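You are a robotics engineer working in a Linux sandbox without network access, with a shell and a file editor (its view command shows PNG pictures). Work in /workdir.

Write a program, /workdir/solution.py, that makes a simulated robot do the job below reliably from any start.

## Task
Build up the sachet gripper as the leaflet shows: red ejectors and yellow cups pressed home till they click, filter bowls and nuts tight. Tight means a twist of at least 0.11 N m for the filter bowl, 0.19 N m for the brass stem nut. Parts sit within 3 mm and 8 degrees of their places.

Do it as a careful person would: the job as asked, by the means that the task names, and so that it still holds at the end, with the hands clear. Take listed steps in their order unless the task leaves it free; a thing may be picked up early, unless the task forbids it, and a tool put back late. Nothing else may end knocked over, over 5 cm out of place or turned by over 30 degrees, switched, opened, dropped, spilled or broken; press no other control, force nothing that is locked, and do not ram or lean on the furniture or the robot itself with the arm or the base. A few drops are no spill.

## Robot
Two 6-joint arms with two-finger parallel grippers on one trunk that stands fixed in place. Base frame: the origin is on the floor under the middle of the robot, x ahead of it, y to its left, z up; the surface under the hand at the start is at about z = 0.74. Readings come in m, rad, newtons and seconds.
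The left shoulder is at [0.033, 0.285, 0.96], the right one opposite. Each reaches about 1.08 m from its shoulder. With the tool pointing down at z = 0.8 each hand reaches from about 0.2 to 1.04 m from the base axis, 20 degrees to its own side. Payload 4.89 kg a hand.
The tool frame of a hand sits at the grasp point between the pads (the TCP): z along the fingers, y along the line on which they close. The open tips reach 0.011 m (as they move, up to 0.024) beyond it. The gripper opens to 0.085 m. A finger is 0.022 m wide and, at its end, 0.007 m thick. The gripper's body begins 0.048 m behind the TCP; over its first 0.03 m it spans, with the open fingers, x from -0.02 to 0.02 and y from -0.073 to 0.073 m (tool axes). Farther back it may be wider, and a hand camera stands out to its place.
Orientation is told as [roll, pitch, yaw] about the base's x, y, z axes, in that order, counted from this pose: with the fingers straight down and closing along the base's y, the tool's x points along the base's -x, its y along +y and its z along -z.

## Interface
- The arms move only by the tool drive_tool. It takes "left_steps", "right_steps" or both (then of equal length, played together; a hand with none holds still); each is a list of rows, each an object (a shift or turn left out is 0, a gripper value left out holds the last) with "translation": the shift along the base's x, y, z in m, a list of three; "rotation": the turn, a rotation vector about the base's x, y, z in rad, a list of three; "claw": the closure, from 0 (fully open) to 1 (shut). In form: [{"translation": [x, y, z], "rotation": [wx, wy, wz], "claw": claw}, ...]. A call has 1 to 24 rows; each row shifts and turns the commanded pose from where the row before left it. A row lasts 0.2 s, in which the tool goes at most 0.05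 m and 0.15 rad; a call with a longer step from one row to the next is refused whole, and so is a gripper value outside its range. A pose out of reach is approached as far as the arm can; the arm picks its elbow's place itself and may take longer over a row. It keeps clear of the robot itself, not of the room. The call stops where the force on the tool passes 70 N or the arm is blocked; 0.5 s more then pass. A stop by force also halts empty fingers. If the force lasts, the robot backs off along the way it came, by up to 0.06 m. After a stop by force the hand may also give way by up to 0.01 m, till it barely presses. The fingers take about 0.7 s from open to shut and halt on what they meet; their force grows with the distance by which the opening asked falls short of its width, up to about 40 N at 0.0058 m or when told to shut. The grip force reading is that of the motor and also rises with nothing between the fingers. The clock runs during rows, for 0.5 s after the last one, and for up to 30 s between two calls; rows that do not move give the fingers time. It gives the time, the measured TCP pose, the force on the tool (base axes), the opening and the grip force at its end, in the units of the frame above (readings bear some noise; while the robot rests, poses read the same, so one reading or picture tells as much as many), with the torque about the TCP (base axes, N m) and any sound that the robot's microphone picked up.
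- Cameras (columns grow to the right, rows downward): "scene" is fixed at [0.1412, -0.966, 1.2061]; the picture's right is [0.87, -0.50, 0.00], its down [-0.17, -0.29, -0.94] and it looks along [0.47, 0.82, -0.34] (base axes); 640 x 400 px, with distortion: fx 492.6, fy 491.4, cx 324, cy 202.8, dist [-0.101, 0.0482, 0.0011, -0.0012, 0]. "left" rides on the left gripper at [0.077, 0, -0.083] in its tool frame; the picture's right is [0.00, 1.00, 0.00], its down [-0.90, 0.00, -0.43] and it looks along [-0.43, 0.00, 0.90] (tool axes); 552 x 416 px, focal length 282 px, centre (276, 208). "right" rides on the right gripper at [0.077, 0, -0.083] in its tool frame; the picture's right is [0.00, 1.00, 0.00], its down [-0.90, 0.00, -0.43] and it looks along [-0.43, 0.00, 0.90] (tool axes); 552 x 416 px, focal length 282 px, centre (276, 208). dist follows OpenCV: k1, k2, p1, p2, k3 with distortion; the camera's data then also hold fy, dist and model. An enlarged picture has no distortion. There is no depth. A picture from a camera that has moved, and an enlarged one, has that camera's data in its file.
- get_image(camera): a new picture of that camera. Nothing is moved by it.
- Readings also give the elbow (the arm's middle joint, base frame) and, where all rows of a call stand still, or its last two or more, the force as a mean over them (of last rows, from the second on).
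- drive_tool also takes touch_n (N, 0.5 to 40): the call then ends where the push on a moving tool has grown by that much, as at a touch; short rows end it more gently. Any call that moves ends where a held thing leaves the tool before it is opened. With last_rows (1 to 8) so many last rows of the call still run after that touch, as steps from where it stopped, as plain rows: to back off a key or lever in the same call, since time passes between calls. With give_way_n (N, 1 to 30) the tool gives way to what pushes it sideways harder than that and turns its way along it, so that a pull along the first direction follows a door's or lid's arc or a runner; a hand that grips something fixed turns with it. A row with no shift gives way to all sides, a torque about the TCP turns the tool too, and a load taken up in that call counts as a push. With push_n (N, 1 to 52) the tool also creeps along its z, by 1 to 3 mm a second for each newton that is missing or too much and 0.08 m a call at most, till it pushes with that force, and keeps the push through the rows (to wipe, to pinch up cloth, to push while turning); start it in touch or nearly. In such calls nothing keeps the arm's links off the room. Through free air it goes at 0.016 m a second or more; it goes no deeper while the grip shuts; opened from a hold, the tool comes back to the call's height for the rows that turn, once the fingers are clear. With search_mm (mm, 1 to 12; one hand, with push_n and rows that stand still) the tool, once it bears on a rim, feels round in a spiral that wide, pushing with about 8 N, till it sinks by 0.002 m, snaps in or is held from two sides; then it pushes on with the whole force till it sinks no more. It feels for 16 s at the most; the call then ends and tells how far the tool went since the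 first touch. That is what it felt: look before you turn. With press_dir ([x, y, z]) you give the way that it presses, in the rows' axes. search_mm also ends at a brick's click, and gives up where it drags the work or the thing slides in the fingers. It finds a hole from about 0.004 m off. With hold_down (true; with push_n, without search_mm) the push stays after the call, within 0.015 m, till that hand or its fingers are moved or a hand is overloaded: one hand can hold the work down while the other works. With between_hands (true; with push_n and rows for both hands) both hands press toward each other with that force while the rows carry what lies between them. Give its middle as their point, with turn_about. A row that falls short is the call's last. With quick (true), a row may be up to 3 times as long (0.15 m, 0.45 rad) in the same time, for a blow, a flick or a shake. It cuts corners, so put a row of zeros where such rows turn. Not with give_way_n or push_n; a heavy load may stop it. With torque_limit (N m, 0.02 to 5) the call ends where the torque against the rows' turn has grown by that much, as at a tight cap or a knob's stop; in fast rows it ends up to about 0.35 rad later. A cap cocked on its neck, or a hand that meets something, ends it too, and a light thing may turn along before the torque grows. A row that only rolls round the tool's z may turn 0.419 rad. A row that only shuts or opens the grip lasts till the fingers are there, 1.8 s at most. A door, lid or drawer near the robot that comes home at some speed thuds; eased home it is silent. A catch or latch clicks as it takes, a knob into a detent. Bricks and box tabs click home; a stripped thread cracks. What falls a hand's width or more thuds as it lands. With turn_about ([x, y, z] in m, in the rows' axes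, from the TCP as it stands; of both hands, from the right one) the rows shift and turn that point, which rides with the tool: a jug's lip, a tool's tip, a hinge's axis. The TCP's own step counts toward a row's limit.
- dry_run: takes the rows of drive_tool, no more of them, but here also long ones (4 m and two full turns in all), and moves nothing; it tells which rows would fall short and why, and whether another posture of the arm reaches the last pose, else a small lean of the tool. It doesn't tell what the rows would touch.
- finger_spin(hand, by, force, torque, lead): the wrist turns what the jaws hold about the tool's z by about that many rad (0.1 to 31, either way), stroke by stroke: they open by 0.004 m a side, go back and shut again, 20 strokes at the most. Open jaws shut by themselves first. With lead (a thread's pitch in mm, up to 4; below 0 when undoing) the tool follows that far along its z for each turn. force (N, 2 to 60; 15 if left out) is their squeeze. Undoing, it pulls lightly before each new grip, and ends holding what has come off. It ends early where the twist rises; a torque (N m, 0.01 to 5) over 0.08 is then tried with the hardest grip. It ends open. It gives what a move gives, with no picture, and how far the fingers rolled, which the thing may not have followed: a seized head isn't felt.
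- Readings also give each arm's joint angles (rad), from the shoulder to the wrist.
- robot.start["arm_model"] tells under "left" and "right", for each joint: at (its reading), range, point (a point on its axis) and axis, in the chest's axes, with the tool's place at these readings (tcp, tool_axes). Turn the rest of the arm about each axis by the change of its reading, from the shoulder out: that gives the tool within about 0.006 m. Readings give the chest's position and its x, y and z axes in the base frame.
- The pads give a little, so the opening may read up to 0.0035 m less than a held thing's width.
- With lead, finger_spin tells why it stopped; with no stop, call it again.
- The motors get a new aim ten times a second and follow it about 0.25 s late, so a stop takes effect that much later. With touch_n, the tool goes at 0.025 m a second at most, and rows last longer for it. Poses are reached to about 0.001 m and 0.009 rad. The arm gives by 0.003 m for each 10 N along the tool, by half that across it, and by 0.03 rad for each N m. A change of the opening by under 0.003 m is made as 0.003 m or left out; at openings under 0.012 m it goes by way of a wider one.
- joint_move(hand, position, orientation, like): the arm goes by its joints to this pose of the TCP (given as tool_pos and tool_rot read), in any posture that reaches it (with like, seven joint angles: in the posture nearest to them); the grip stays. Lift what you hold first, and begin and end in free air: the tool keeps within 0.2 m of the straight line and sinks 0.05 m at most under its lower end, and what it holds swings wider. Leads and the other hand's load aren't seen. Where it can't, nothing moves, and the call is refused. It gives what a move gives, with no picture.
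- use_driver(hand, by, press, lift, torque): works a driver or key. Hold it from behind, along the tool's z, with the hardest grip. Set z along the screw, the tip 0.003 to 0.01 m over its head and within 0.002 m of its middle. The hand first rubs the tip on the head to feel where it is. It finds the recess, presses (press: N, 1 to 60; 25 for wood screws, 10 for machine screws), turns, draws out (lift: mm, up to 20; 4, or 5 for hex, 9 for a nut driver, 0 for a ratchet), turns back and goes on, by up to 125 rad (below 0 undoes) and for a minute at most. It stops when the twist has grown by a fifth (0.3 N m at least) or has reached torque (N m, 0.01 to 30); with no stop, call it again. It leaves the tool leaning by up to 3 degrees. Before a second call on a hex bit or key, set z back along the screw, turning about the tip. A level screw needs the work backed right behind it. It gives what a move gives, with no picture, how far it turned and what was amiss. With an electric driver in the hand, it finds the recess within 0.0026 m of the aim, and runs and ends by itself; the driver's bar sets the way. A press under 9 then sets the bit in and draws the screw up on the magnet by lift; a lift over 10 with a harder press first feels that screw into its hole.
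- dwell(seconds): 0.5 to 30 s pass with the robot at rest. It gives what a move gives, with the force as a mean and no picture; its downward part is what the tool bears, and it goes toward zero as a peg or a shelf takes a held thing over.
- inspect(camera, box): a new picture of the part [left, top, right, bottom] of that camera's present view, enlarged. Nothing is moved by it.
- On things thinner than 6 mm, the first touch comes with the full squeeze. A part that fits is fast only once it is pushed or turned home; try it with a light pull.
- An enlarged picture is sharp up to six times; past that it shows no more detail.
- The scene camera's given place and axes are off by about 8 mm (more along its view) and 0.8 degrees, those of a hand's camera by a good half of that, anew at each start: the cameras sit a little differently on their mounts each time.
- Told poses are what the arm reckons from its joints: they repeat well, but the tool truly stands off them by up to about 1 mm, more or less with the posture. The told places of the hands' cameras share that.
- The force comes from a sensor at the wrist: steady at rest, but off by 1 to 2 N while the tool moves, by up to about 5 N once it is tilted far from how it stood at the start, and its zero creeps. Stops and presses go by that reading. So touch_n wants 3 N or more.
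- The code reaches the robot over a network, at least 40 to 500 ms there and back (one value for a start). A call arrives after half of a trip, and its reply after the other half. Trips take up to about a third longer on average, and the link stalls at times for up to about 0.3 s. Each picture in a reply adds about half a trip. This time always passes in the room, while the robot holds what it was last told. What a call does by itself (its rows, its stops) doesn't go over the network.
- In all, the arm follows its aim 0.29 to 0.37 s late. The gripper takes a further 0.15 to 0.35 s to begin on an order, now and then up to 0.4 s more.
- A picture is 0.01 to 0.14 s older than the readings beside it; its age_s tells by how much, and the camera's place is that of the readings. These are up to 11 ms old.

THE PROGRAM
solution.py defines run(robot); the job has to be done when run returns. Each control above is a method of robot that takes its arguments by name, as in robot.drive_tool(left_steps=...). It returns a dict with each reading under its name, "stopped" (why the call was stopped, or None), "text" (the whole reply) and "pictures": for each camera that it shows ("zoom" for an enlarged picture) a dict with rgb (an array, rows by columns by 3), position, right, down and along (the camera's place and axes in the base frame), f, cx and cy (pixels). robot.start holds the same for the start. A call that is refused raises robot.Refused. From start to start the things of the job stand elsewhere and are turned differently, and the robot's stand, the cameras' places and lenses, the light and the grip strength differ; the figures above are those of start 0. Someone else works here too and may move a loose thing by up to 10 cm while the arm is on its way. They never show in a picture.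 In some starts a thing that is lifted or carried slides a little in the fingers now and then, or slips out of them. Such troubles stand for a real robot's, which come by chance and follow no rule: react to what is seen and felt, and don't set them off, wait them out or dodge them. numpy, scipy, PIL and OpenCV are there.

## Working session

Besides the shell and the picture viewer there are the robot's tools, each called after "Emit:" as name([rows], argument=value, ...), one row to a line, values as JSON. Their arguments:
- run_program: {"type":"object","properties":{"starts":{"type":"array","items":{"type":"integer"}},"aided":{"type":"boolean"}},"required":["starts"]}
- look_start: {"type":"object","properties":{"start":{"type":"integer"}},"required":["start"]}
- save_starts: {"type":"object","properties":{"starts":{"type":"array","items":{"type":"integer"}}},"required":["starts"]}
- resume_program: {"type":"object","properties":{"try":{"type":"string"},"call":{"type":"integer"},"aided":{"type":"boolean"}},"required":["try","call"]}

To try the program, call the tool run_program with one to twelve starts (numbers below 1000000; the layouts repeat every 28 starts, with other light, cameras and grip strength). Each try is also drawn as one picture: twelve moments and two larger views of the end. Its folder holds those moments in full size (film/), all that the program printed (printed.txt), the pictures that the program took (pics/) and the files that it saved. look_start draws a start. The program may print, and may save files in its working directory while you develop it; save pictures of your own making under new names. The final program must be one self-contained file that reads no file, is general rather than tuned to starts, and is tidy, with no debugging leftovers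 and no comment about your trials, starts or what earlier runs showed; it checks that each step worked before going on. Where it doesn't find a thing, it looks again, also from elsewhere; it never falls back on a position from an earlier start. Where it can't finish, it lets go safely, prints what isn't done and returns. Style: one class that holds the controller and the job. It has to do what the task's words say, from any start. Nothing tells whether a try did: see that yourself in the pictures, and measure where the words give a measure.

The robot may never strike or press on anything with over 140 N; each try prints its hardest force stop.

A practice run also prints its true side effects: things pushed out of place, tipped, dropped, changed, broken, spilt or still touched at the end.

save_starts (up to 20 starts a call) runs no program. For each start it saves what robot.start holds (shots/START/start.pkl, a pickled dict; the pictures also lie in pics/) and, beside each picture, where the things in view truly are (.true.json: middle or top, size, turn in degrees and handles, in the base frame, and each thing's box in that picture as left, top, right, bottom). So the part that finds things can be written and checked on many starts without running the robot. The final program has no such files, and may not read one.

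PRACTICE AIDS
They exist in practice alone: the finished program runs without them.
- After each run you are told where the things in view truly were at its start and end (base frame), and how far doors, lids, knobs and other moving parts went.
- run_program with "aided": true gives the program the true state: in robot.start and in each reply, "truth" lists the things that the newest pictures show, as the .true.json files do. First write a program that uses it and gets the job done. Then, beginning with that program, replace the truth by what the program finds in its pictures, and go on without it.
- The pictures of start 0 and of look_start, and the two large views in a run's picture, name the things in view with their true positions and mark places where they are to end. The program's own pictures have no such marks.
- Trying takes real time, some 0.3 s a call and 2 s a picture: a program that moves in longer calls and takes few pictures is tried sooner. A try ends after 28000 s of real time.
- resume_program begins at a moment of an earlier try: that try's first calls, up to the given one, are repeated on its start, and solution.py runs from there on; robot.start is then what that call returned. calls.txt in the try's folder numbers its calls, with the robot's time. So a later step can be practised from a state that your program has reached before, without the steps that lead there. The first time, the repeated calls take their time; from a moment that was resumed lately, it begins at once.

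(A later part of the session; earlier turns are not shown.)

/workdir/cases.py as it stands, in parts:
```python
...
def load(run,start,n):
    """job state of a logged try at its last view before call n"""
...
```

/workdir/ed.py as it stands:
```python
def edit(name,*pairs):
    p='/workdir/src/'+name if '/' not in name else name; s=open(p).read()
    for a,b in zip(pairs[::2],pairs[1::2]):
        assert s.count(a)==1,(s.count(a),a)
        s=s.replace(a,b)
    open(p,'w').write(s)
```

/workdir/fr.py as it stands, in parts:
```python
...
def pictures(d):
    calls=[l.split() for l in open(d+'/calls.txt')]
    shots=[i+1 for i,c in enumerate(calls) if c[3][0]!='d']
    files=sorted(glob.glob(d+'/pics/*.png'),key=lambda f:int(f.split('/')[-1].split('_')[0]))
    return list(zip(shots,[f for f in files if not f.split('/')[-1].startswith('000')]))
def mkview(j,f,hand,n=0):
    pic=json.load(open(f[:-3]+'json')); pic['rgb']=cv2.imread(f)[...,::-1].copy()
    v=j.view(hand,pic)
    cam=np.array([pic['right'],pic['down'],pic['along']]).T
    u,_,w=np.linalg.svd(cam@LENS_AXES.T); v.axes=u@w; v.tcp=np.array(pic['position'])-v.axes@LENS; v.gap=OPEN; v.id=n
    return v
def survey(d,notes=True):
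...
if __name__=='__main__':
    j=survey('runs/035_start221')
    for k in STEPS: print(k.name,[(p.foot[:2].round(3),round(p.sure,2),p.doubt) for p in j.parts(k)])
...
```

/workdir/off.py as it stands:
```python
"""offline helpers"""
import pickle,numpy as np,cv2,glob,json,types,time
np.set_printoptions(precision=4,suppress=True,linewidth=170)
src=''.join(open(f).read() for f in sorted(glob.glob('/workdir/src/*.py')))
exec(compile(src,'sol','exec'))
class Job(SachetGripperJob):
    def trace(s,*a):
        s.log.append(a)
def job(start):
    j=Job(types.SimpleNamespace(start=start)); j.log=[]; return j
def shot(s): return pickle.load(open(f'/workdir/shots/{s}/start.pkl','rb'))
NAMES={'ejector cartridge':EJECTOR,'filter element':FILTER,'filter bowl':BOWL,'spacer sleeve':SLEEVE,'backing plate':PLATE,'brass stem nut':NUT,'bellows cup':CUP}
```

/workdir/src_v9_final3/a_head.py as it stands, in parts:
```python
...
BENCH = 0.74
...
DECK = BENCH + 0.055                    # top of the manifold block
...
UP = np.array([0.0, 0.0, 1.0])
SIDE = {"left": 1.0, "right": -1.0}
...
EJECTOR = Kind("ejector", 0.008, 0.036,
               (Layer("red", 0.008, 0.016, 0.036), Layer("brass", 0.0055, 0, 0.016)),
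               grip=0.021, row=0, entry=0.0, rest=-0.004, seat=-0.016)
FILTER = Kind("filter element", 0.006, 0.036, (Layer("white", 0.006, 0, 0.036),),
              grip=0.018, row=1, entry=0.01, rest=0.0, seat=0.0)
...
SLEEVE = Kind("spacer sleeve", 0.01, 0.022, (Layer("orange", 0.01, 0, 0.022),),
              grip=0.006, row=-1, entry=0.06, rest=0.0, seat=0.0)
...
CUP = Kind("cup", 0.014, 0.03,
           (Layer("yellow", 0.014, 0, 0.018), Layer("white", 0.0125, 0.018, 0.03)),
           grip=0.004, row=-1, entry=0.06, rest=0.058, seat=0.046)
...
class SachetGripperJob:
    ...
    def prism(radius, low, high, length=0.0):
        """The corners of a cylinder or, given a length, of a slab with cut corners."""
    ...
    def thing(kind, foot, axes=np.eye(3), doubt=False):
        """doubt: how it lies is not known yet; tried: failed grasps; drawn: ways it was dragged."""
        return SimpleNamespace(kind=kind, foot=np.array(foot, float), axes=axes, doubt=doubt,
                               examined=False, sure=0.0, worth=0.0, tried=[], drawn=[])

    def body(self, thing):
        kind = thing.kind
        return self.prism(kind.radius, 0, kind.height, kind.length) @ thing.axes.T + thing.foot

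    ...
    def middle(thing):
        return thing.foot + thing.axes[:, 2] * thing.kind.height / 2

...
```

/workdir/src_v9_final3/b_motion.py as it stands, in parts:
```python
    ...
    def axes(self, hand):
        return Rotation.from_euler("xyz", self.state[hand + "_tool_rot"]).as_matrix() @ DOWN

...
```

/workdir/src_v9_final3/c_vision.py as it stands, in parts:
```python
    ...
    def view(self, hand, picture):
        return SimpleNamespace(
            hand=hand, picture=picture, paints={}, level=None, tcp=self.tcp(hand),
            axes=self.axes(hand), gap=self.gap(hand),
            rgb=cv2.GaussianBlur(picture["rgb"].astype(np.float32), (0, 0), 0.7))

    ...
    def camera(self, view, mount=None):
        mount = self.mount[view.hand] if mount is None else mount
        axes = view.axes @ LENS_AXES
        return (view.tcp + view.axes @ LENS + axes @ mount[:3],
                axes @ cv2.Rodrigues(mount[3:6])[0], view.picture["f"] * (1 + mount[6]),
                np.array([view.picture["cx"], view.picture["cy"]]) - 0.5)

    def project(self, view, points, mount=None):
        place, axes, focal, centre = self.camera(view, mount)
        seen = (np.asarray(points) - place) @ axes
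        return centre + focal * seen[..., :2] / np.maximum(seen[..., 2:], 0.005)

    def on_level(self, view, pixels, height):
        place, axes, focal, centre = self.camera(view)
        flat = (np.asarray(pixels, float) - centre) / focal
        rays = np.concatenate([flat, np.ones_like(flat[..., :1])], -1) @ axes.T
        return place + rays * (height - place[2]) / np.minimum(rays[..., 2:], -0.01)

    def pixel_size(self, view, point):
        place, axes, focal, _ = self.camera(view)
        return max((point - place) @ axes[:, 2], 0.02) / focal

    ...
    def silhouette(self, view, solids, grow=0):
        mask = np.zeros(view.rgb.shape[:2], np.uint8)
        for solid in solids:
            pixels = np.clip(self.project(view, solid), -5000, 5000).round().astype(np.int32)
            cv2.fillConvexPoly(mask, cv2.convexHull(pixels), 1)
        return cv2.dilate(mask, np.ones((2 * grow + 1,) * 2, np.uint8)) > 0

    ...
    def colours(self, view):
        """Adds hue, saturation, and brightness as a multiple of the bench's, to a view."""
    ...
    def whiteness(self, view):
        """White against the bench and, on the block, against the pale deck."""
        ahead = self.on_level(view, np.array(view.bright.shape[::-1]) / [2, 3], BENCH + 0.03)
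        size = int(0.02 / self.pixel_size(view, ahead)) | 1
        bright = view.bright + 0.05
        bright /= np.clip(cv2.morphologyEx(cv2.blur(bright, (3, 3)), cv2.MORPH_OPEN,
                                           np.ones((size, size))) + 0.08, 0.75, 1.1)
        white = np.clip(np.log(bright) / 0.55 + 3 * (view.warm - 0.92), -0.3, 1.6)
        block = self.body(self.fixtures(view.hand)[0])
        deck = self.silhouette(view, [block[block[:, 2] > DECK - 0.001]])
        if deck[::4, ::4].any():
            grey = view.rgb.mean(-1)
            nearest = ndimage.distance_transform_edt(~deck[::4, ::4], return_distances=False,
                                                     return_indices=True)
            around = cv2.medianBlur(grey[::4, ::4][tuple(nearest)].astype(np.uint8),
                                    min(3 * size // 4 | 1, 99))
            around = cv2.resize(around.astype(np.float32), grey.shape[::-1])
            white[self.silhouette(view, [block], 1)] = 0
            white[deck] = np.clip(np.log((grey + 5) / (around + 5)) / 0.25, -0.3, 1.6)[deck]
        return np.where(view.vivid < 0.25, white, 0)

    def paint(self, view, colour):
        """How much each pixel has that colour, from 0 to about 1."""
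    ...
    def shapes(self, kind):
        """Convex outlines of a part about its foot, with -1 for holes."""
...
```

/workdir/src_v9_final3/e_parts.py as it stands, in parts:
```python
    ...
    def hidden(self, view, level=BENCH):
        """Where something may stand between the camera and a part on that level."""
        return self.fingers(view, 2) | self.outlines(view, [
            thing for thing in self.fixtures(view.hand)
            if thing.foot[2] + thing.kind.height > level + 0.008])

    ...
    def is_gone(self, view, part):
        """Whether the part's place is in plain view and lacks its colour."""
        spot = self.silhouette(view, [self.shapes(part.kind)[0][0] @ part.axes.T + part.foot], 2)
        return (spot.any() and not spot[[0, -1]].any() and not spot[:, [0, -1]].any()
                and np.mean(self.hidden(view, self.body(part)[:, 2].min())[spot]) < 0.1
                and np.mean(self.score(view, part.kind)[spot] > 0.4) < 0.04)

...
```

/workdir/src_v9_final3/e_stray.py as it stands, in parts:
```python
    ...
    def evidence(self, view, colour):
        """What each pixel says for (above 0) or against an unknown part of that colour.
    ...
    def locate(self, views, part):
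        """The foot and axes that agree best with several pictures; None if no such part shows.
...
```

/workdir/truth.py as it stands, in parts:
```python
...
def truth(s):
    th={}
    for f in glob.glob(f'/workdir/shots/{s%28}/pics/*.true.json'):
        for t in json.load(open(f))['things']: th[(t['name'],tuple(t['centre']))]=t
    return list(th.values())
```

View /tmp/w.png

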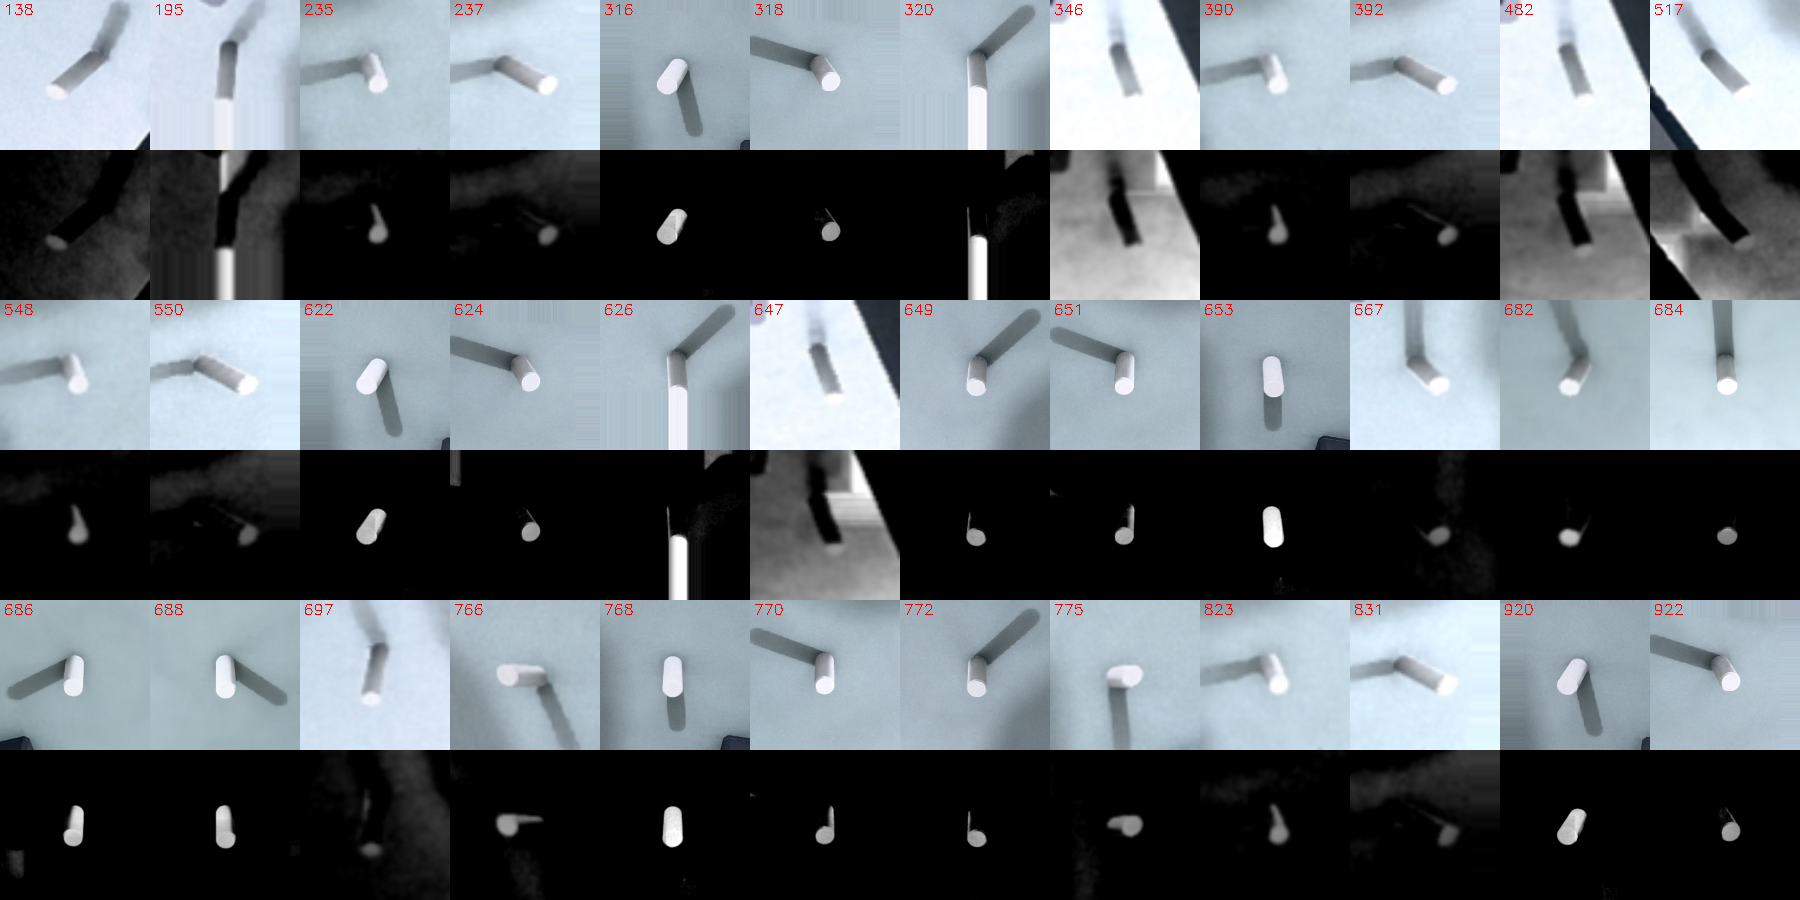

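```bash
cd /workdir; cat truth.py; ls runs | sed 's/_start.*//' | uniq -c | tr '\n' ' '; echo; ls runs/*/drops.pkl | wc -l; grep -l "drops(" t*.py; cat t18.py | head -50; nproc
```

```text
import json,glob
def truth(s):
    th={}
    for f in glob.glob(f'/workdir/shots/{s%28}/pics/*.true.json'):
        for t in json.load(open(f))['things']: th[(t['name'],tuple(t['centre']))]=t
    return list(th.values())
      1 002       1 003       1 004       1 005       1 006       1 007       1 009       1 010       4 011      12 012       8 013       6 014      12 015       4 016       3 017       8 018      10 019       7 020       7 021       1 022       1 023       1 025       1 026       1 027       1 028       1 029       1 030       1 031      12 032      12 034      12 035 
8
t10.py
t11.py
t14.py
t16.py
t17.py
from rv import *
import re,collections
# in-hand differences in the old runs, as outline shifts; gaps while holding; fitted stats
R=collections.defaultdict(list); G=collections.defaultdict(list); F=collections.defaultdict(list); L=collections.defaultdict(list)
KN={k.name:k for k in STEPS}
for d in sorted(glob.glob('runs/01[012]*')):
    j=load(d.split('/')[-1]); last=None; kind=None
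    for l in open(d+'/log.txt'):
        if '] grasp' in l: last=None
        m=re.match(r'\[(\d+) .*?\] in hand v(\d+) \{kind=(.*?) pitch=(\S+) foot=\[(.*?)\]\} \[(.*)\] (\S+)',l)
        if m:
            kind=KN[m[3]]; sit=np.array(m[6].split(),float); foot=np.array(m[5].split(),float); q=float(m[7])
            if last is None: last=(sit,q)
            elif float(m[4])==0:
                ax=DOWN if kind is not PLATE else DOWN
                def pts(p):
                    mid=foot+ax[:,2]*kind.height/2; lean=j.turn(0,p[2])
                    P=j.shapes(kind)[0][0]@(lean@ax).T+mid+lean@(foot-mid)+[p[0],p[3],p[1]]
                    c=(P-LENS)@LENS_AXES; return c[:,:2]/c[:,2:]*0.13
                R[kind.name].append((np.linalg.norm(pts(sit)-pts(last[0]),axis=1).max()*1e3,q-last[1],last[1],*((sit-last[0])*[1e3,1e3,57,1e3]),d[-2:],m[2]))
        m=re.search(r' g=(\S+)/(\S+)',l)
        if m and kind and last is not None and float(m[2])>8 and float(m[1])>0.004: G[kind.name].append(float(m[1])-2*kind.radius)
        m=re.match(r'.*\] (fitted|look) v\d+ \{kind=(.*?) foot.*quality=(\S+) shown=(\S+) cover=(\S+) spill=(\S+)\} \[(.*)\]',l)
        if m: (F if m[1]=='fitted' else L)[m[2]].append([float(m[3]),float(m[5]),np.linalg.norm(np.array(m[7].split(),float))*1e3])
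        if m and m[1]=='fitted': last=None
for k,v in R.items():
    a=np.array([x[:7] for x in v]); print(k,len(v),'shift pct',np.percentile(a[:,0],[50,90,100]).round(2),'dq min',a[:,1].min().round(2),'q0 min',a[:,2].min(),'gap',np.round(np.array([min(G[k]),max(G[k])])*1e3,1))
    for x in v:
        if x[0]>0.8 or x[1]<-0.2: print('    ',np.round(x[:7],2),x[7:])
for T in (F,L):
    for k,v in T.items(): v=np.array(v); print(k,len(v),'q min',v[:,0].min(),'cover min',v[:,1].min(),'shift max',v[:,2].max().round(2))
2
```

```bash
cd /workdir; cat > t34.py <<'E'
from fr import *
j=survey('runs/035_start221')
f=j.thing(FILTER,[0.6,0.126,BENCH]); T=[]; hand='left'
for n,p in j.P:
    if 'zoom' not in p: hand=p.split('_')[-1][:-4]
    if n not in (138,235,237,346,517,649,651,667,682,684,697,772): continue
    v=j.colours(mkview(j,p,hand,n))
    u=j.project(v,j.middle(f))
    s=int(0.1/j.pixel_size(v,f.foot))
    c=lambda im:cv2.resize(cv2.getRectSubPix(im,(s,s),tuple(map(float,u))),(150,150))
    g=lambda a,lo,hi:c(np.repeat(np.uint8(np.clip((a-lo)/(hi-lo),0,1)*255)[...,None],3,2))
    side=j.silhouette(v,[j.prism(0.003,0.004,0.02)+f.foot])
    ring=j.silhouette(v,[j.body(f)],14)&~j.silhouette(v,[j.body(f)],5)
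    print(n,*(f'{k} {np.median(getattr(v,k)[side]):.3f}/{np.median(getattr(v,k)[ring]):.3f}+-{np.std(getattr(v,k)[ring]):.3f}' for k in ('bright','warm','cold','green')))
    im=np.vstack([c(v.picture['rgb']),g(v.bright,0,2),g(v.warm,0.9,1.05),g(v.green,1.07,0.97)]).copy(); cv2.putText(im,str(n),(3,14),0,0.5,(255,0,0),1); T.append(im)
cv2.imwrite('/tmp/w.png',np.hstack(T)[...,::-1])
E
python3 t34.py
```

```text
138 bright 0.669/1.062+-0.089 warm 0.949/0.938+-0.010 cold 0.965/0.981+-0.005 green 1.046/1.044+-0.005
235 bright 1.085/1.045+-0.075 warm 0.972/0.903+-0.005 cold 0.963/0.966+-0.005 green 1.038/1.073+-0.002
237 bright 0.772/1.077+-0.073 warm 0.972/0.915+-0.005 cold 0.953/0.972+-0.004 green 1.043/1.063+-0.003
346 bright 0.847/1.394+-0.101 warm 0.949/0.977+-0.014 cold 0.969/0.918+-0.013 green 1.048/1.057+-0.005
517 bright 0.689/1.182+-0.106 warm 0.945/0.949+-0.013 cold 0.960/0.928+-0.018 green 1.053/1.067+-0.005
649 bright 0.828/0.991+-0.178 warm 0.963/0.906+-0.012 cold 0.950/0.971+-0.007 green 1.049/1.068+-0.010
651 bright 0.944/0.982+-0.162 warm 0.972/0.903+-0.009 cold 0.961/0.969+-0.007 green 1.037/1.072+-0.008
667 bright 0.749/1.052+-0.086 warm 0.957/0.913+-0.006 cold 0.948/0.972+-0.006 green 1.052/1.063+-0.005
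682 bright 0.714/1.002+-0.079 warm 0.969/0.916+-0.004 cold 0.951/0.967+-0.004 green 1.046/1.065+-0.004
684 bright 0.713/0.993+-0.166 warm 0.971/0.923+-0.010 cold 0.943/0.971+-0.007 green 1.047/1.058+-0.011
697 bright 0.700/1.059+-0.058 warm 0.955/0.927+-0.006 cold 0.969/0.979+-0.004 green 1.045/1.052+-0.003
772 bright 0.831/0.992+-0.178 warm 0.963/0.906+-0.010 cold 0.949/0.971+-0.007 green 1.049/1.069+-0.008
```

View /tmp/w.png

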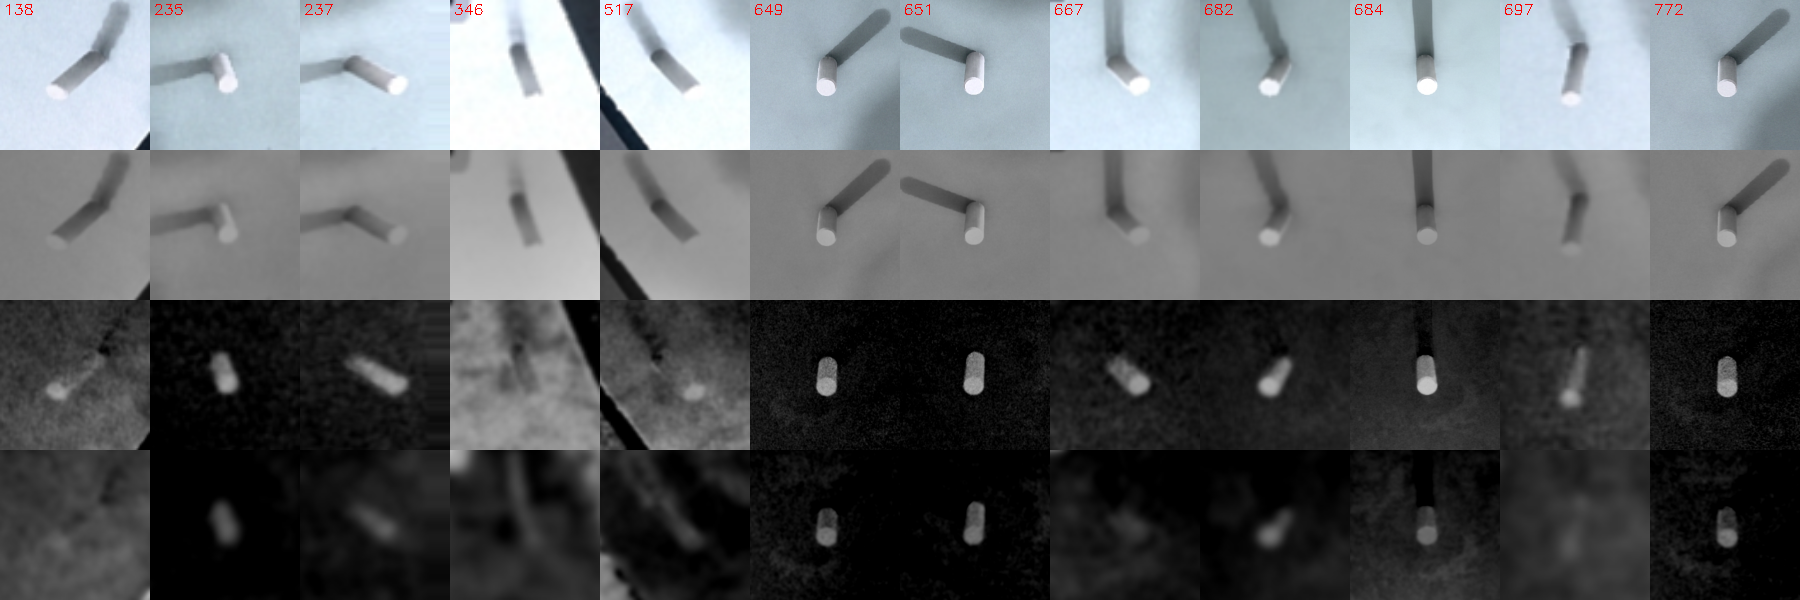

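```bash
cd /workdir; python3 - <<'E'
from ed import edit
edit('c_vision.py',
"""        bright = view.bright + 0.05
        bright /= np.clip(cv2.morphologyEx(cv2.blur(bright, (3, 3)), cv2.MORPH_OPEN,
                                           np.ones((size, size))) + 0.08, 0.75, 1.1)
        white = np.clip(np.log(bright) / 0.55 + 3 * (view.warm - 0.92), -0.3, 1.6)
""",
"""        light, warmth = (cv2.morphologyEx(cv2.blur(image, (3, 3)), cv2.MORPH_OPEN,
                                          np.ones((size, size)))
                         for image in (view.bright, view.warm))
        bright = (view.bright + 0.05) / np.clip(light + 0.13, 0.75, 1.1)
        white = np.clip(np.log(bright) / 0.55 + 3 * (view.warm - 0.92), -0.3, 1.6)
        # A side in shade is no brighter than the bench, but it is less green.
        shaded = np.minimum(18 * (cv2.blur(view.warm, (3, 3)) - warmth) - 0.4, 0.44)
        white = np.where(view.bright > 0.5, np.maximum(white, shaded), white)
""")
edit('e_parts.py',
'''        """Whether the part's place is in plain view and lacks its colour."""
        spot = self.silhouette(view, [self.shapes(part.kind)[0][0] @ part.axes.T + part.foot], 2)
        return (spot.any() and not spot[[0, -1]].any() and not spot[:, [0, -1]].any()
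''',
'''        """Whether the part's place is in plain view, from well above, and lacks its colour."""
        spot = self.silhouette(view, [self.shapes(part.kind)[0][0] @ part.axes.T + part.foot], 2)
        sight = self.camera(view)[0] - part.foot
        return (sight[2] > np.hypot(*sight[:2])
                and spot.any() and not spot[[0, -1]].any() and not spot[:, [0, -1]].any()
''')
E
cat > t35.py <<'E'
from fr import *
import re,sys
from multiprocessing import Pool
j=survey('runs/035_start221'); 
for k in (EJECTOR,FILTER): j.loose=[p for p in j.loose if p.kind is not k]
j.done=[(EJECTOR,i) for i in (-1,0,1)]+[(FILTER,0),(FILTER,1)]
for p in j.loose:
    if p.kind is SLEEVE and abs(p.foot[0]-0.771)<0.01: p.foot[:2]=[0.821,-0.012]
sets=[]; cur=[]; hand='right'
for n,p in j.P:
    if 'zoom' not in p: hand=p.split('_')[-1][:-4]; cur=[]; continue
    cur.append((n,p,hand))
    if len(cur)==3: sets.append(cur); cur=[]
def one(s):
    vs=[mkview(j,p,h,n) for n,p,h in s]
    # point nearest to the three optical centres' rays
    A=np.zeros((3,3)); b=np.zeros(3)
    for v in vs:
        c=j.camera(v)[0]; d=j.on_level(v,[276,208],BENCH)-c; d/=np.linalg.norm(d); M=np.eye(3)-np.outer(d,d); A+=M; b+=M@c
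    x=np.linalg.solve(A,b); x[2]=np.clip(x[2],BENCH+0.01,DECK+0.01)
    j.log=[]; r=j.locate(vs,j.thing(FILTER,x-0.018*UP,doubt=True))
    return s[0][0],x.round(3),np.round(j.log[-1][2:],2),r and (r[0].round(4),r[1][:,2].round(2))
sets=[s for s in sets if s[0][0]>210]
sets=[s for s in sets if s[0][0] in (649,684,768,971,989)]+[s for s in sets if s[0][0]<int(sys.argv[1])]
with Pool(2) as P:
    for r in P.imap(one,sets): print(*r,flush=True)
E
time python3 t35.py 480
```

```text
649 [0.582 0.126 0.75 ] [ 0.92  0.91 -1.  ] (array([0.5988, 0.1251, 0.74  ]), array([0., 0., 1.]))
684 [0.608 0.14  0.75 ] [ 0.73  0.79 -1.  ] (array([0.5996, 0.1254, 0.74  ]), array([0., 0., 1.]))
768 [0.599 0.125 0.76 ] [ 0.82  0.88 -1.  ] (array([0.5988, 0.125 , 0.74  ]), array([0., 0., 1.]))
971 [0.58  0.117 0.75 ] [ 0.85  0.88 -1.  ] (array([0.5987, 0.1252, 0.74  ]), array([0., 0., 1.]))
989 [0.608 0.14  0.75 ] [ 0.73  0.79 -1.  ] (array([0.5997, 0.1253, 0.74  ]), array([0., 0., 1.]))
215 [ 0.95  -0.429  0.75 ] [ 0.86  0.99 -0.6 ] (array([ 0.9187, -0.3774,  0.746 ]), array([-0.03,  1.  ,  0.  ]))
221 [ 0.922 -0.399  0.75 ] [2.07 1.   0.64] None
227 [ 0.704 -0.351  0.804] [ 1.83  0.85 -0.12] None
239 [0.988 0.006 0.75 ] [ 0.14  0.74 -0.93] None
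245 [ 0.994 -0.432  0.75 ] [ 0.91  0.89 -0.91] (array([ 0.9333, -0.333 ,  0.9781]), array([ 0.82, -0.57,  0.  ]))
251 [ 0.902 -0.341  0.805] [ 0.75  1.   -0.53] (array([ 0.918 , -0.3652,  0.746 ]), array([-0.03,  1.  ,  0.  ]))
261 [ 0.671 -0.358  0.804] [ 1.01  0.76 -0.26] None
271 [ 0.917 -0.368  0.75 ] [2.33 1.   0.55] None
277 [ 0.655 -0.355  0.804] [ 1.2   0.74 -0.29] None
283 [ 0.72  -0.214  0.804] [ 0.52  0.42 -0.47] None
293 [ 0.597 -0.202  0.761] [ 0.09  0.54 -0.67] None
299 [ 0.593 -0.117  0.75 ] [ 0.18  0.94 -0.77] None
305 [ 0.593 -0.175  0.75 ] [ 0.29  0.47 -0.58] None
316 [0.668 0.095 0.75 ] [ 0.55  0.84 -1.  ] (array([0.5988, 0.1251, 0.74  ]), array([0., 0., 1.]))
322 [ 0.843 -0.44   0.75 ] [ 0.17  0.99 -0.98] None
333 [ 0.916 -0.32   0.75 ] [ 1.07  1.   -0.51] (array([ 0.916 , -0.2838,  0.746 ]), array([-0.02,  1.  ,  0.  ]))
339 [ 0.73  -0.308  0.804] [ 1.5   0.87 -0.34] None
348 [ 0.753 -0.069  0.75 ] [ 0.17  0.26 -0.71] None
357 [ 0.753 -0.072  0.75 ] [ 1.08  0.28 -0.17] None
370 [ 0.949 -0.429  0.75 ] [ 0.83  0.99 -0.62] (array([ 0.9185, -0.3758,  0.746 ]), array([-0.02,  1.  ,  0.  ]))
376 [ 0.907 -0.341  0.805] [ 0.83  1.   -0.5 ] (array([ 0.9178, -0.3637,  0.746 ]), array([-0.03,  1.  ,  0.  ]))
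382 [ 0.703 -0.353  0.804] [ 1.27  0.82 -0.11] None
394 [0.99  0.006 0.75 ] [ 0.33  0.83 -0.9 ] (array([ 0.8958, -0.0859,  0.9531]), array([ 0.32, -0.12,  0.94]))
400 [ 0.993 -0.433  0.75 ] [ 0.99  0.9  -0.89] (array([ 0.9633, -0.3558,  0.973 ]), array([-0.82,  0.57,  0.  ]))
406 [ 0.895 -0.344  0.805] [ 0.86  0.99 -0.49] (array([ 0.9177, -0.353 ,  0.746 ]), array([-0.03,  1.  ,  0.  ]))
416 [ 0.734 -0.349  0.803] [ 1.44  0.81 -0.21] None
426 [ 0.655 -0.354  0.803] [ 1.4   0.79 -0.28] None
432 [ 0.916 -0.362  0.75 ] [2.33 1.   0.53] None
441 [ 0.592 -0.119  0.75 ] [ 0.17  0.91 -0.76] None
447 [ 0.592 -0.173  0.75 ] [ 0.15  0.44 -0.58] None
456 [ 0.619 -0.2    0.804] [ 0.13  0.12 -0.44] None
469 [ 0.916 -0.33   0.75 ] [ 1.04  1.   -0.5 ] (array([ 0.9164, -0.2926,  0.746 ]), array([-0.02,  1.  ,  0.  ]))
475 [ 0.922 -0.39   0.75 ] [2.12 0.99 0.6 ] None
real	0m37.189s
user	1m5.257s
sys	0m0.401s
```

```bash
cd /workdir; mv src src_new; cp -r src_v9_final3 src; python3 t35.py 480 > /tmp/old.txt; rm -r src; mv src_new src; cat /tmp/old.txt; cat > t36.py <<'E'
from fr import *
j=survey('runs/035_start221'); print(j.leaflet[[0,-1]])
for k in (EJECTOR,FILTER): j.loose=[p for p in j.loose if p.kind is not k]
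j.done=[(EJECTOR,i) for i in (-1,0,1)]+[(FILTER,0),(FILTER,1)]
T=[]
for n,p in j.P:
    if n in (215,217,219,227,229,231,239,241,243,346,348,350,352,354,357,362,364,366):
        v=mkview(j,p,'right',n); g=j.evidence(v,'white')[1]
        im=np.vstack([cv2.resize(v.picture['rgb'],(210,158)),cv2.resize(np.repeat(np.uint8(np.clip(g+0.5,0,1)*255)[...,None],3,2),(210,158))]).copy(); cv2.putText(im,str(n),(3,14),0,0.5,(255,0,0),1); T.append(im)
T+=[T[0]*0]*(-len(T)%9)
cv2.imwrite('/tmp/w.png',np.vstack([np.hstack(T[i:i+9]) for i in range(0,len(T),9)])[...,::-1])
E
python3 t36.py
```

```text
649 [0.582 0.126 0.75 ] [ 0.31  0.21 -1.  ] None
684 [0.608 0.14  0.75 ] [ 0.28  0.21 -1.  ] None
768 [0.599 0.125 0.76 ] [ 0.25  0.17 -1.  ] None
971 [0.58  0.117 0.75 ] [ 0.22  0.15 -1.  ] None
989 [0.608 0.14  0.75 ] [ 0.28  0.22 -1.  ] None
215 [ 0.95  -0.429  0.75 ] [ 0.85  0.97 -0.63] (array([ 0.9187, -0.3758,  0.746 ]), array([-0.03,  1.  ,  0.  ]))
221 [ 0.922 -0.399  0.75 ] [2.07 1.   0.63] None
227 [ 0.704 -0.351  0.804] [ 1.83  0.85 -0.12] None
239 [0.988 0.006 0.75 ] [0.69 0.84 0.47] None
245 [ 0.994 -0.432  0.75 ] [ 1.08  0.9  -0.82] (array([ 0.9331, -0.3369,  0.9682]), array([ 0.82, -0.57,  0.  ]))
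251 [ 0.902 -0.341  0.805] [ 0.73  0.98 -0.55] (array([ 0.9186, -0.3656,  0.746 ]), array([-0.03,  1.  ,  0.  ]))
261 [ 0.671 -0.358  0.804] [ 1.01  0.77 -0.23] None
271 [ 0.917 -0.368  0.75 ] [2.35 1.   0.55] None
277 [ 0.655 -0.355  0.804] [ 1.18  0.7  -0.37] None
283 [ 0.72  -0.214  0.804] [ 0.52  0.42 -0.47] None
293 [ 0.597 -0.202  0.761] [ 0.09  0.54 -0.67] None
299 [ 0.593 -0.117  0.75 ] [ 0.24  0.94 -0.74] None
305 [ 0.593 -0.175  0.75 ] [ 0.29  0.47 -0.58] None
316 [0.668 0.095 0.75 ] [-0.02 -0.02 -1.  ] None
322 [ 0.843 -0.44   0.75 ] [ 0.19  0.99 -1.  ] None
333 [ 0.916 -0.32   0.75 ] [ 1.06  0.99 -0.51] (array([ 0.9164, -0.2835,  0.746 ]), array([-0.03,  1.  ,  0.  ]))
339 [ 0.73  -0.308  0.804] [ 1.49  0.89 -0.31] None
348 [ 0.753 -0.069  0.75 ] [ 0.15  0.23 -0.71] None
357 [ 0.753 -0.072  0.75 ] [ 0.15  0.05 -0.96] None
370 [ 0.949 -0.429  0.75 ] [ 0.83  1.   -0.63] (array([ 0.9188, -0.3762,  0.746 ]), array([-0.02,  1.  ,  0.  ]))
376 [ 0.907 -0.341  0.805] [ 0.81  0.99 -0.54] (array([ 0.9182, -0.3614,  0.746 ]), array([-0.02,  1.  ,  0.  ]))
382 [ 0.703 -0.353  0.804] [ 1.28  0.81 -0.14] None
394 [0.99  0.006 0.75 ] [ 0.14  0.73 -0.93] None
400 [ 0.993 -0.433  0.75 ] [ 0.93  0.9  -0.89] (array([ 0.9341, -0.3341,  0.9764]), array([ 0.82, -0.57,  0.  ]))
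406 [ 0.895 -0.344  0.805] [ 0.84  0.99 -0.53] (array([ 0.9181, -0.3511,  0.746 ]), array([-0.02,  1.  ,  0.  ]))
416 [ 0.734 -0.349  0.803] [ 1.44  0.82 -0.21] None
426 [ 0.655 -0.354  0.803] [ 1.4   0.79 -0.28] None
432 [ 0.916 -0.362  0.75 ] [2.35 1.   0.53] None
441 [ 0.592 -0.119  0.75 ] [ 0.17  0.91 -0.76] None
447 [ 0.592 -0.173  0.75 ] [ 0.15  0.44 -0.58] None
456 [ 0.619 -0.2    0.804] [ 0.13  0.12 -0.44] None
469 [ 0.916 -0.33   0.75 ] [ 1.03  0.99 -0.51] (array([ 0.9167, -0.2964,  0.746 ]), array([-0.02,  1.  ,  0.  ]))
475 [ 0.922 -0.39   0.75 ] [2.19 1.   0.58] None
[[ 0.9174 -0.425 ]
 [ 0.9086  0.015 ]]
```

View /tmp/w.png

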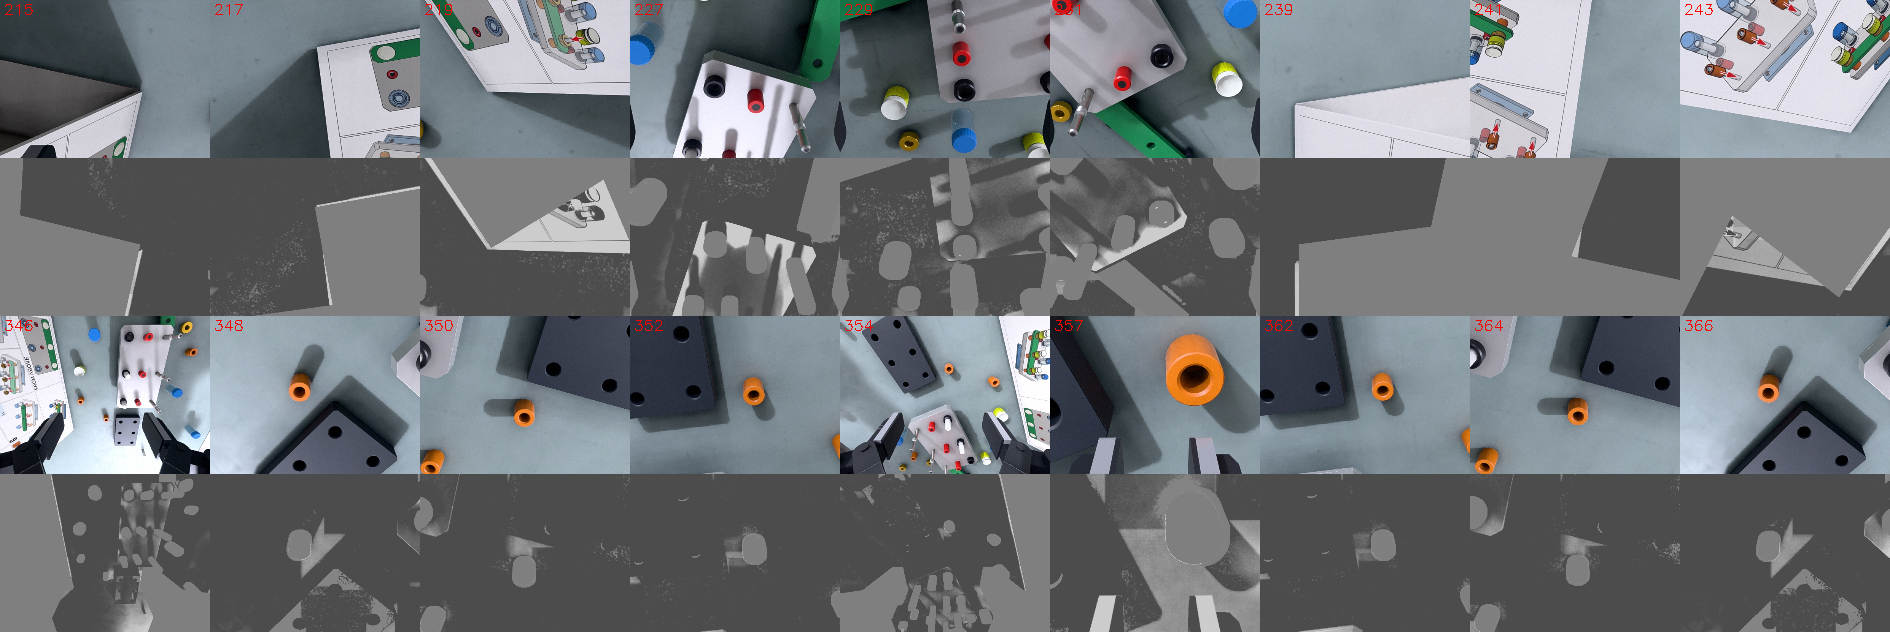

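```bash
cd /workdir; cat > t37.py <<'E'
from fr import *
from multiprocessing import Pool
def one(d):
    try:
        j=survey(d,False)
        if np.abs(np.r_[j.mount['left'][:3],j.mount['right'][:3]]).max()>0.015 or len(j.sites)<2: return d,None
        return d,{k:getattr(j,k) for k in ('mount','sites','tint','leaflet','bare')}
    except Exception as e: return d,None
ds=[d for r in ('018','019','020','021','032','035') for d in sorted(glob.glob(f'runs/{r}_*'))]
with Pool(2) as P: R=dict(P.map(one,ds,1))
R={k:v for k,v in R.items() if v}; print(len(R),len(ds)); pickle.dump(R,open('cal.pkl','wb'))
E
export OMP_NUM_THREADS=1 OPENBLAS_NUM_THREADS=1; time python3 t37.py
cat >> fr.py <<'E'
CAL=pickle.load(open('/workdir/cal.pkl','rb')) if os.path.exists('/workdir/cal.pkl') else {}
def quick(d):
    j=job(shot(221)); P=pictures(d)
    for k,v in CAL[d].items(): setattr(j,k,v)
    j.views=[mkview(j,f'{d}/pics/000_{h}.png',h) for h in SIDE]+[mkview(j,f,f.split('_')[-1][:-4],n) for n,f in P[:5]]
    j.P=[p for p in P if p[0]>60]
    return j
E
cat > t38.py <<'E'
from fr import *
from truth import truth
from multiprocessing import Pool
def one(d):
    j=quick(d); T=truth(int(d.split('start')[1])); out=[]
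    for v in j.views:
        j.colours(v); hid=j.hidden(v); w=cv2.blur(v.warm,(3,3))
        for t in T:
            k=NAMES.get(t['name'])
            if k not in (FILTER,CUP): continue
            m=j.silhouette(v,[j.prism(0.003 if k is FILTER else 0.008,k.height,k.height)+[*t['centre'][:2],BENCH]])&~hid
            if m.sum()<6 or np.median(j.paint(v,'white')[m])<0.45: continue
            big=cv2.dilate(np.uint8(m),np.ones((41,41)))>0
            out.append((k is FILTER,np.median(w[m]),np.median(v.rgb.max(-1)[m]),np.median(w[big&v.bench&(v.bright>0.7)]),j.tint[v.hand][0]))
    return out
with Pool(2) as P: R=np.array(sum(P.map(one,list(CAL),1),[]))
for f in (1,0):
    for sat in (0,1):
        r=R[(R[:,0]==f)&((R[:,2]>245)==sat)]
        print('filter' if f else 'cup','sat' if sat else '   ',len(r),'warm',np.percentile(r[:,1],[0,1,5,50,95]).round(3),'bench',np.nanpercentile(r[:,3],[1,50,95,99]).round(3))
print('tint',np.percentile(R[:,4],[0,50,100]))
E
time python3 t38.py
```

```text
56 56
filter     294 warm [0.94  0.962 0.969 0.991 1.012] bench [0.892 0.909 0.921 0.931]
filter sat 77 warm [0.909 0.916 0.919 0.982 1.003] bench [0.894 0.909 0.929 0.936]
cup     203 warm [0.967 0.968 0.974 0.983 0.998] bench [0.888 0.902 0.915 0.922]
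cup sat 18 warm [0.925 0.927 0.937 0.961 0.972] bench [0.895 0.904 0.91  0.91 ]
tint [0.9596 1.0344 1.1558]
real	1m38.689s
user	3m7.241s
sys	0m4.008s

real	0m17.191s
user	0m31.346s
sys	0m1.458s
```

```bash
cd /workdir; python3 - <<'E'
from ed import edit
edit('e_stray.py',
'''        """Nothing floats; glare on the deck looks like a filter element sunk into the block."""
''','''        """No part floats or is sunk; glare on the deck looks like a filter element in the block."""
''',
'''        return (heights.min() > (DECK + 0.075 if apart.min() < 0.01 else BENCH + 0.045)
                or part.kind is FILTER and np.any((apart == 0)
                                                  & (np.abs(heights - DECK + 0.011) < 0.008)))
''','''        highest = DECK + 0.075 if apart.min() < 0.01 else BENCH + 0.045
        return (not BENCH - 0.015 < heights.min() < highest or part.kind is FILTER
                and np.any((apart == 0) & (np.abs(heights - DECK + 0.011) < 0.008)))
''')
E
export OMP_NUM_THREADS=1 OPENBLAS_NUM_THREADS=1
sed -i 's/for p in P if min(np.linalg.norm(p.foot\[:2\]-t) for t in tt)>0.01\]/for p in (P if len(tt)==3 else P[3:]) if min([np.linalg.norm(p.foot[:2]-t) for t in tt]+[9])>0.01]/' t39.py
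python3 t39.py; echo OLD; SRC=src_v9_final3 python3 t39.py
```

```text
runs/018_start168 ['EXTRA filter element [ 0.274 -0.296] 0.61', 'EXTRA cup [0.754 0.082] 0.62', 'EXTRA cup [1.012 0.065] 0.53']
runs/018_start170 ['EXTRA filter element [ 0.276 -0.297] 0.64', 'EXTRA filter element [0.276 0.203] 0.50']
runs/018_start171 ['EXTRA filter element [ 0.755 -0.207] 0.54']
runs/018_start172 ['EXTRA filter element [ 0.855 -0.177] 0.70', 'EXTRA filter element [ 0.854 -0.224] 0.56', 'EXTRA filter element [ 0.275 -0.296] 0.48']
runs/019_start177 ['EXTRA filter element [ 1.012 -0.499] 0.50', 'EXTRA filter element [0.997 0.109] 0.48']
runs/019_start178 ['EXTRA cup [0.728 0.053] 0.61']
runs/019_start179 ['EXTRA filter element [ 0.953 -0.245] 0.47']
runs/019_start180 ['EXTRA filter element [ 0.756 -0.212] 0.46']
runs/019_start196 ['EXTRA cup [0.754 0.082] 0.52']
runs/019_start199 ['EXTRA filter element [ 0.972 -0.494] 0.51']
runs/020_start15 ['EXTRA filter element [ 0.964 -0.218] 0.45', 'EXTRA filter element [ 0.967 -0.265] 0.45']
runs/020_start17 ['EXTRA filter element [ 0.677 -0.024] 0.55']
runs/020_start18 ['EXTRA filter element [0.86  0.069] 0.48', 'EXTRA filter element [0.859 0.022] 0.45']
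runs/021_start24 ['EXTRA filter element [ 0.862 -0.345] 0.65', 'EXTRA filter element [ 0.859 -0.295] 0.59', 'EXTRA filter element [ 0.863 -0.392] 0.56']
runs/021_start25 ['EXTRA filter element [ 0.915 -0.315] 0.48']
runs/021_start27 ['EXTRA filter element [ 0.829 -0.407] 0.46']
runs/032_start201 ['EXTRA filter element [ 0.907 -0.18 ] 0.50']
runs/032_start202 ['EXTRA filter element [ 0.799 -0.371] 0.45']
runs/032_start203 ['EXTRA cup [0.694 0.052] 0.48']
runs/032_start207 ['EXTRA filter element [0.357 0.338] 0.57', 'EXTRA filter element [ 0.955 -0.292] 0.46', 'EXTRA filter element [0.364 0.348] 0.46']
runs/032_start208 ['EXTRA filter element [ 0.757 -0.162] 0.48', 'EXTRA filter element [0.691 0.123] 0.46']
runs/032_start210 ['EXTRA filter element [ 0.8   -0.212] 0.45']
runs/035_start214 ['EXTRA filter element [0.861 0.056] 0.50']
runs/035_start215 ['EXTRA filter element [ 0.884 -0.345] 0.70', 'EXTRA filter element [ 0.885 -0.393] 0.59', 'EXTRA cup [ 0.794 -0.147] 0.46']
runs/035_start216 ['EXTRA filter element [ 0.427 -0.222] 0.53', 'EXTRA filter element [0.274 0.199] 0.48']
runs/035_start221 ['EXTRA filter element [ 0.913 -0.299] 0.47']
runs/035_start223 ['EXTRA filter element [ 0.721 -0.14 ] 0.48']
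90 err [1.1144 2.3771 3.2347] sure [0.6347 0.7286 0.9061 0.9479]
60 err [0.9486 2.2765 3.156 ] sure [0.641  0.7554 0.9337 0.9583]
OLD
runs/018_start168 ['EXTRA filter element [ 0.275 -0.296] 0.61']
runs/018_start170 ['MISS filter element [0.746, 0.298] 0.040', 'EXTRA filter element [ 0.276 -0.297] 0.57', 'EXTRA filter element [0.276 0.203] 0.50']
runs/018_start172 ['MISS filter element [0.377, -0.013] 0.084', 'EXTRA filter element [ 0.854 -0.177] 0.56', 'EXTRA filter element [ 0.276 -0.296] 0.55', 'EXTRA filter element [ 0.855 -0.231] 0.54']
runs/019_start177 ['EXTRA filter element [ 1.012 -0.499] 0.52', 'EXTRA filter element [0.997 0.109] 0.47']
runs/019_start178 ['EXTRA cup [0.728 0.054] 0.49']
runs/019_start179 ['EXTRA filter element [0.672 0.153] 0.51']
runs/019_start199 ['EXTRA filter element [ 0.972 -0.494] 0.50']
runs/020_start15 ['EXTRA filter element [ 0.967 -0.265] 0.47']
runs/021_start21 ['EXTRA filter element [ 0.856 -0.417] 0.46']
runs/021_start24 ['EXTRA filter element [ 0.862 -0.344] 0.59', 'EXTRA filter element [ 0.859 -0.295] 0.58', 'EXTRA filter element [ 0.863 -0.392] 0.54']
runs/032_start207 ['EXTRA filter element [0.357 0.338] 0.56', 'EXTRA filter element [0.363 0.351] 0.51', 'EXTRA filter element [ 0.954 -0.292] 0.47']
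runs/035_start216 ['EXTRA filter element [ 0.427 -0.222] 0.53', 'EXTRA filter element [0.274 0.199] 0.49', 'EXTRA filter element [ 0.831 -0.157] 0.48']
88 err [1.1859 2.3059 2.7877] sure [0.5281 0.6208 0.7699 0.8279]
60 err [1.0064 2.2998 3.1493] sure [0.641  0.7554 0.9337 0.9583]
```

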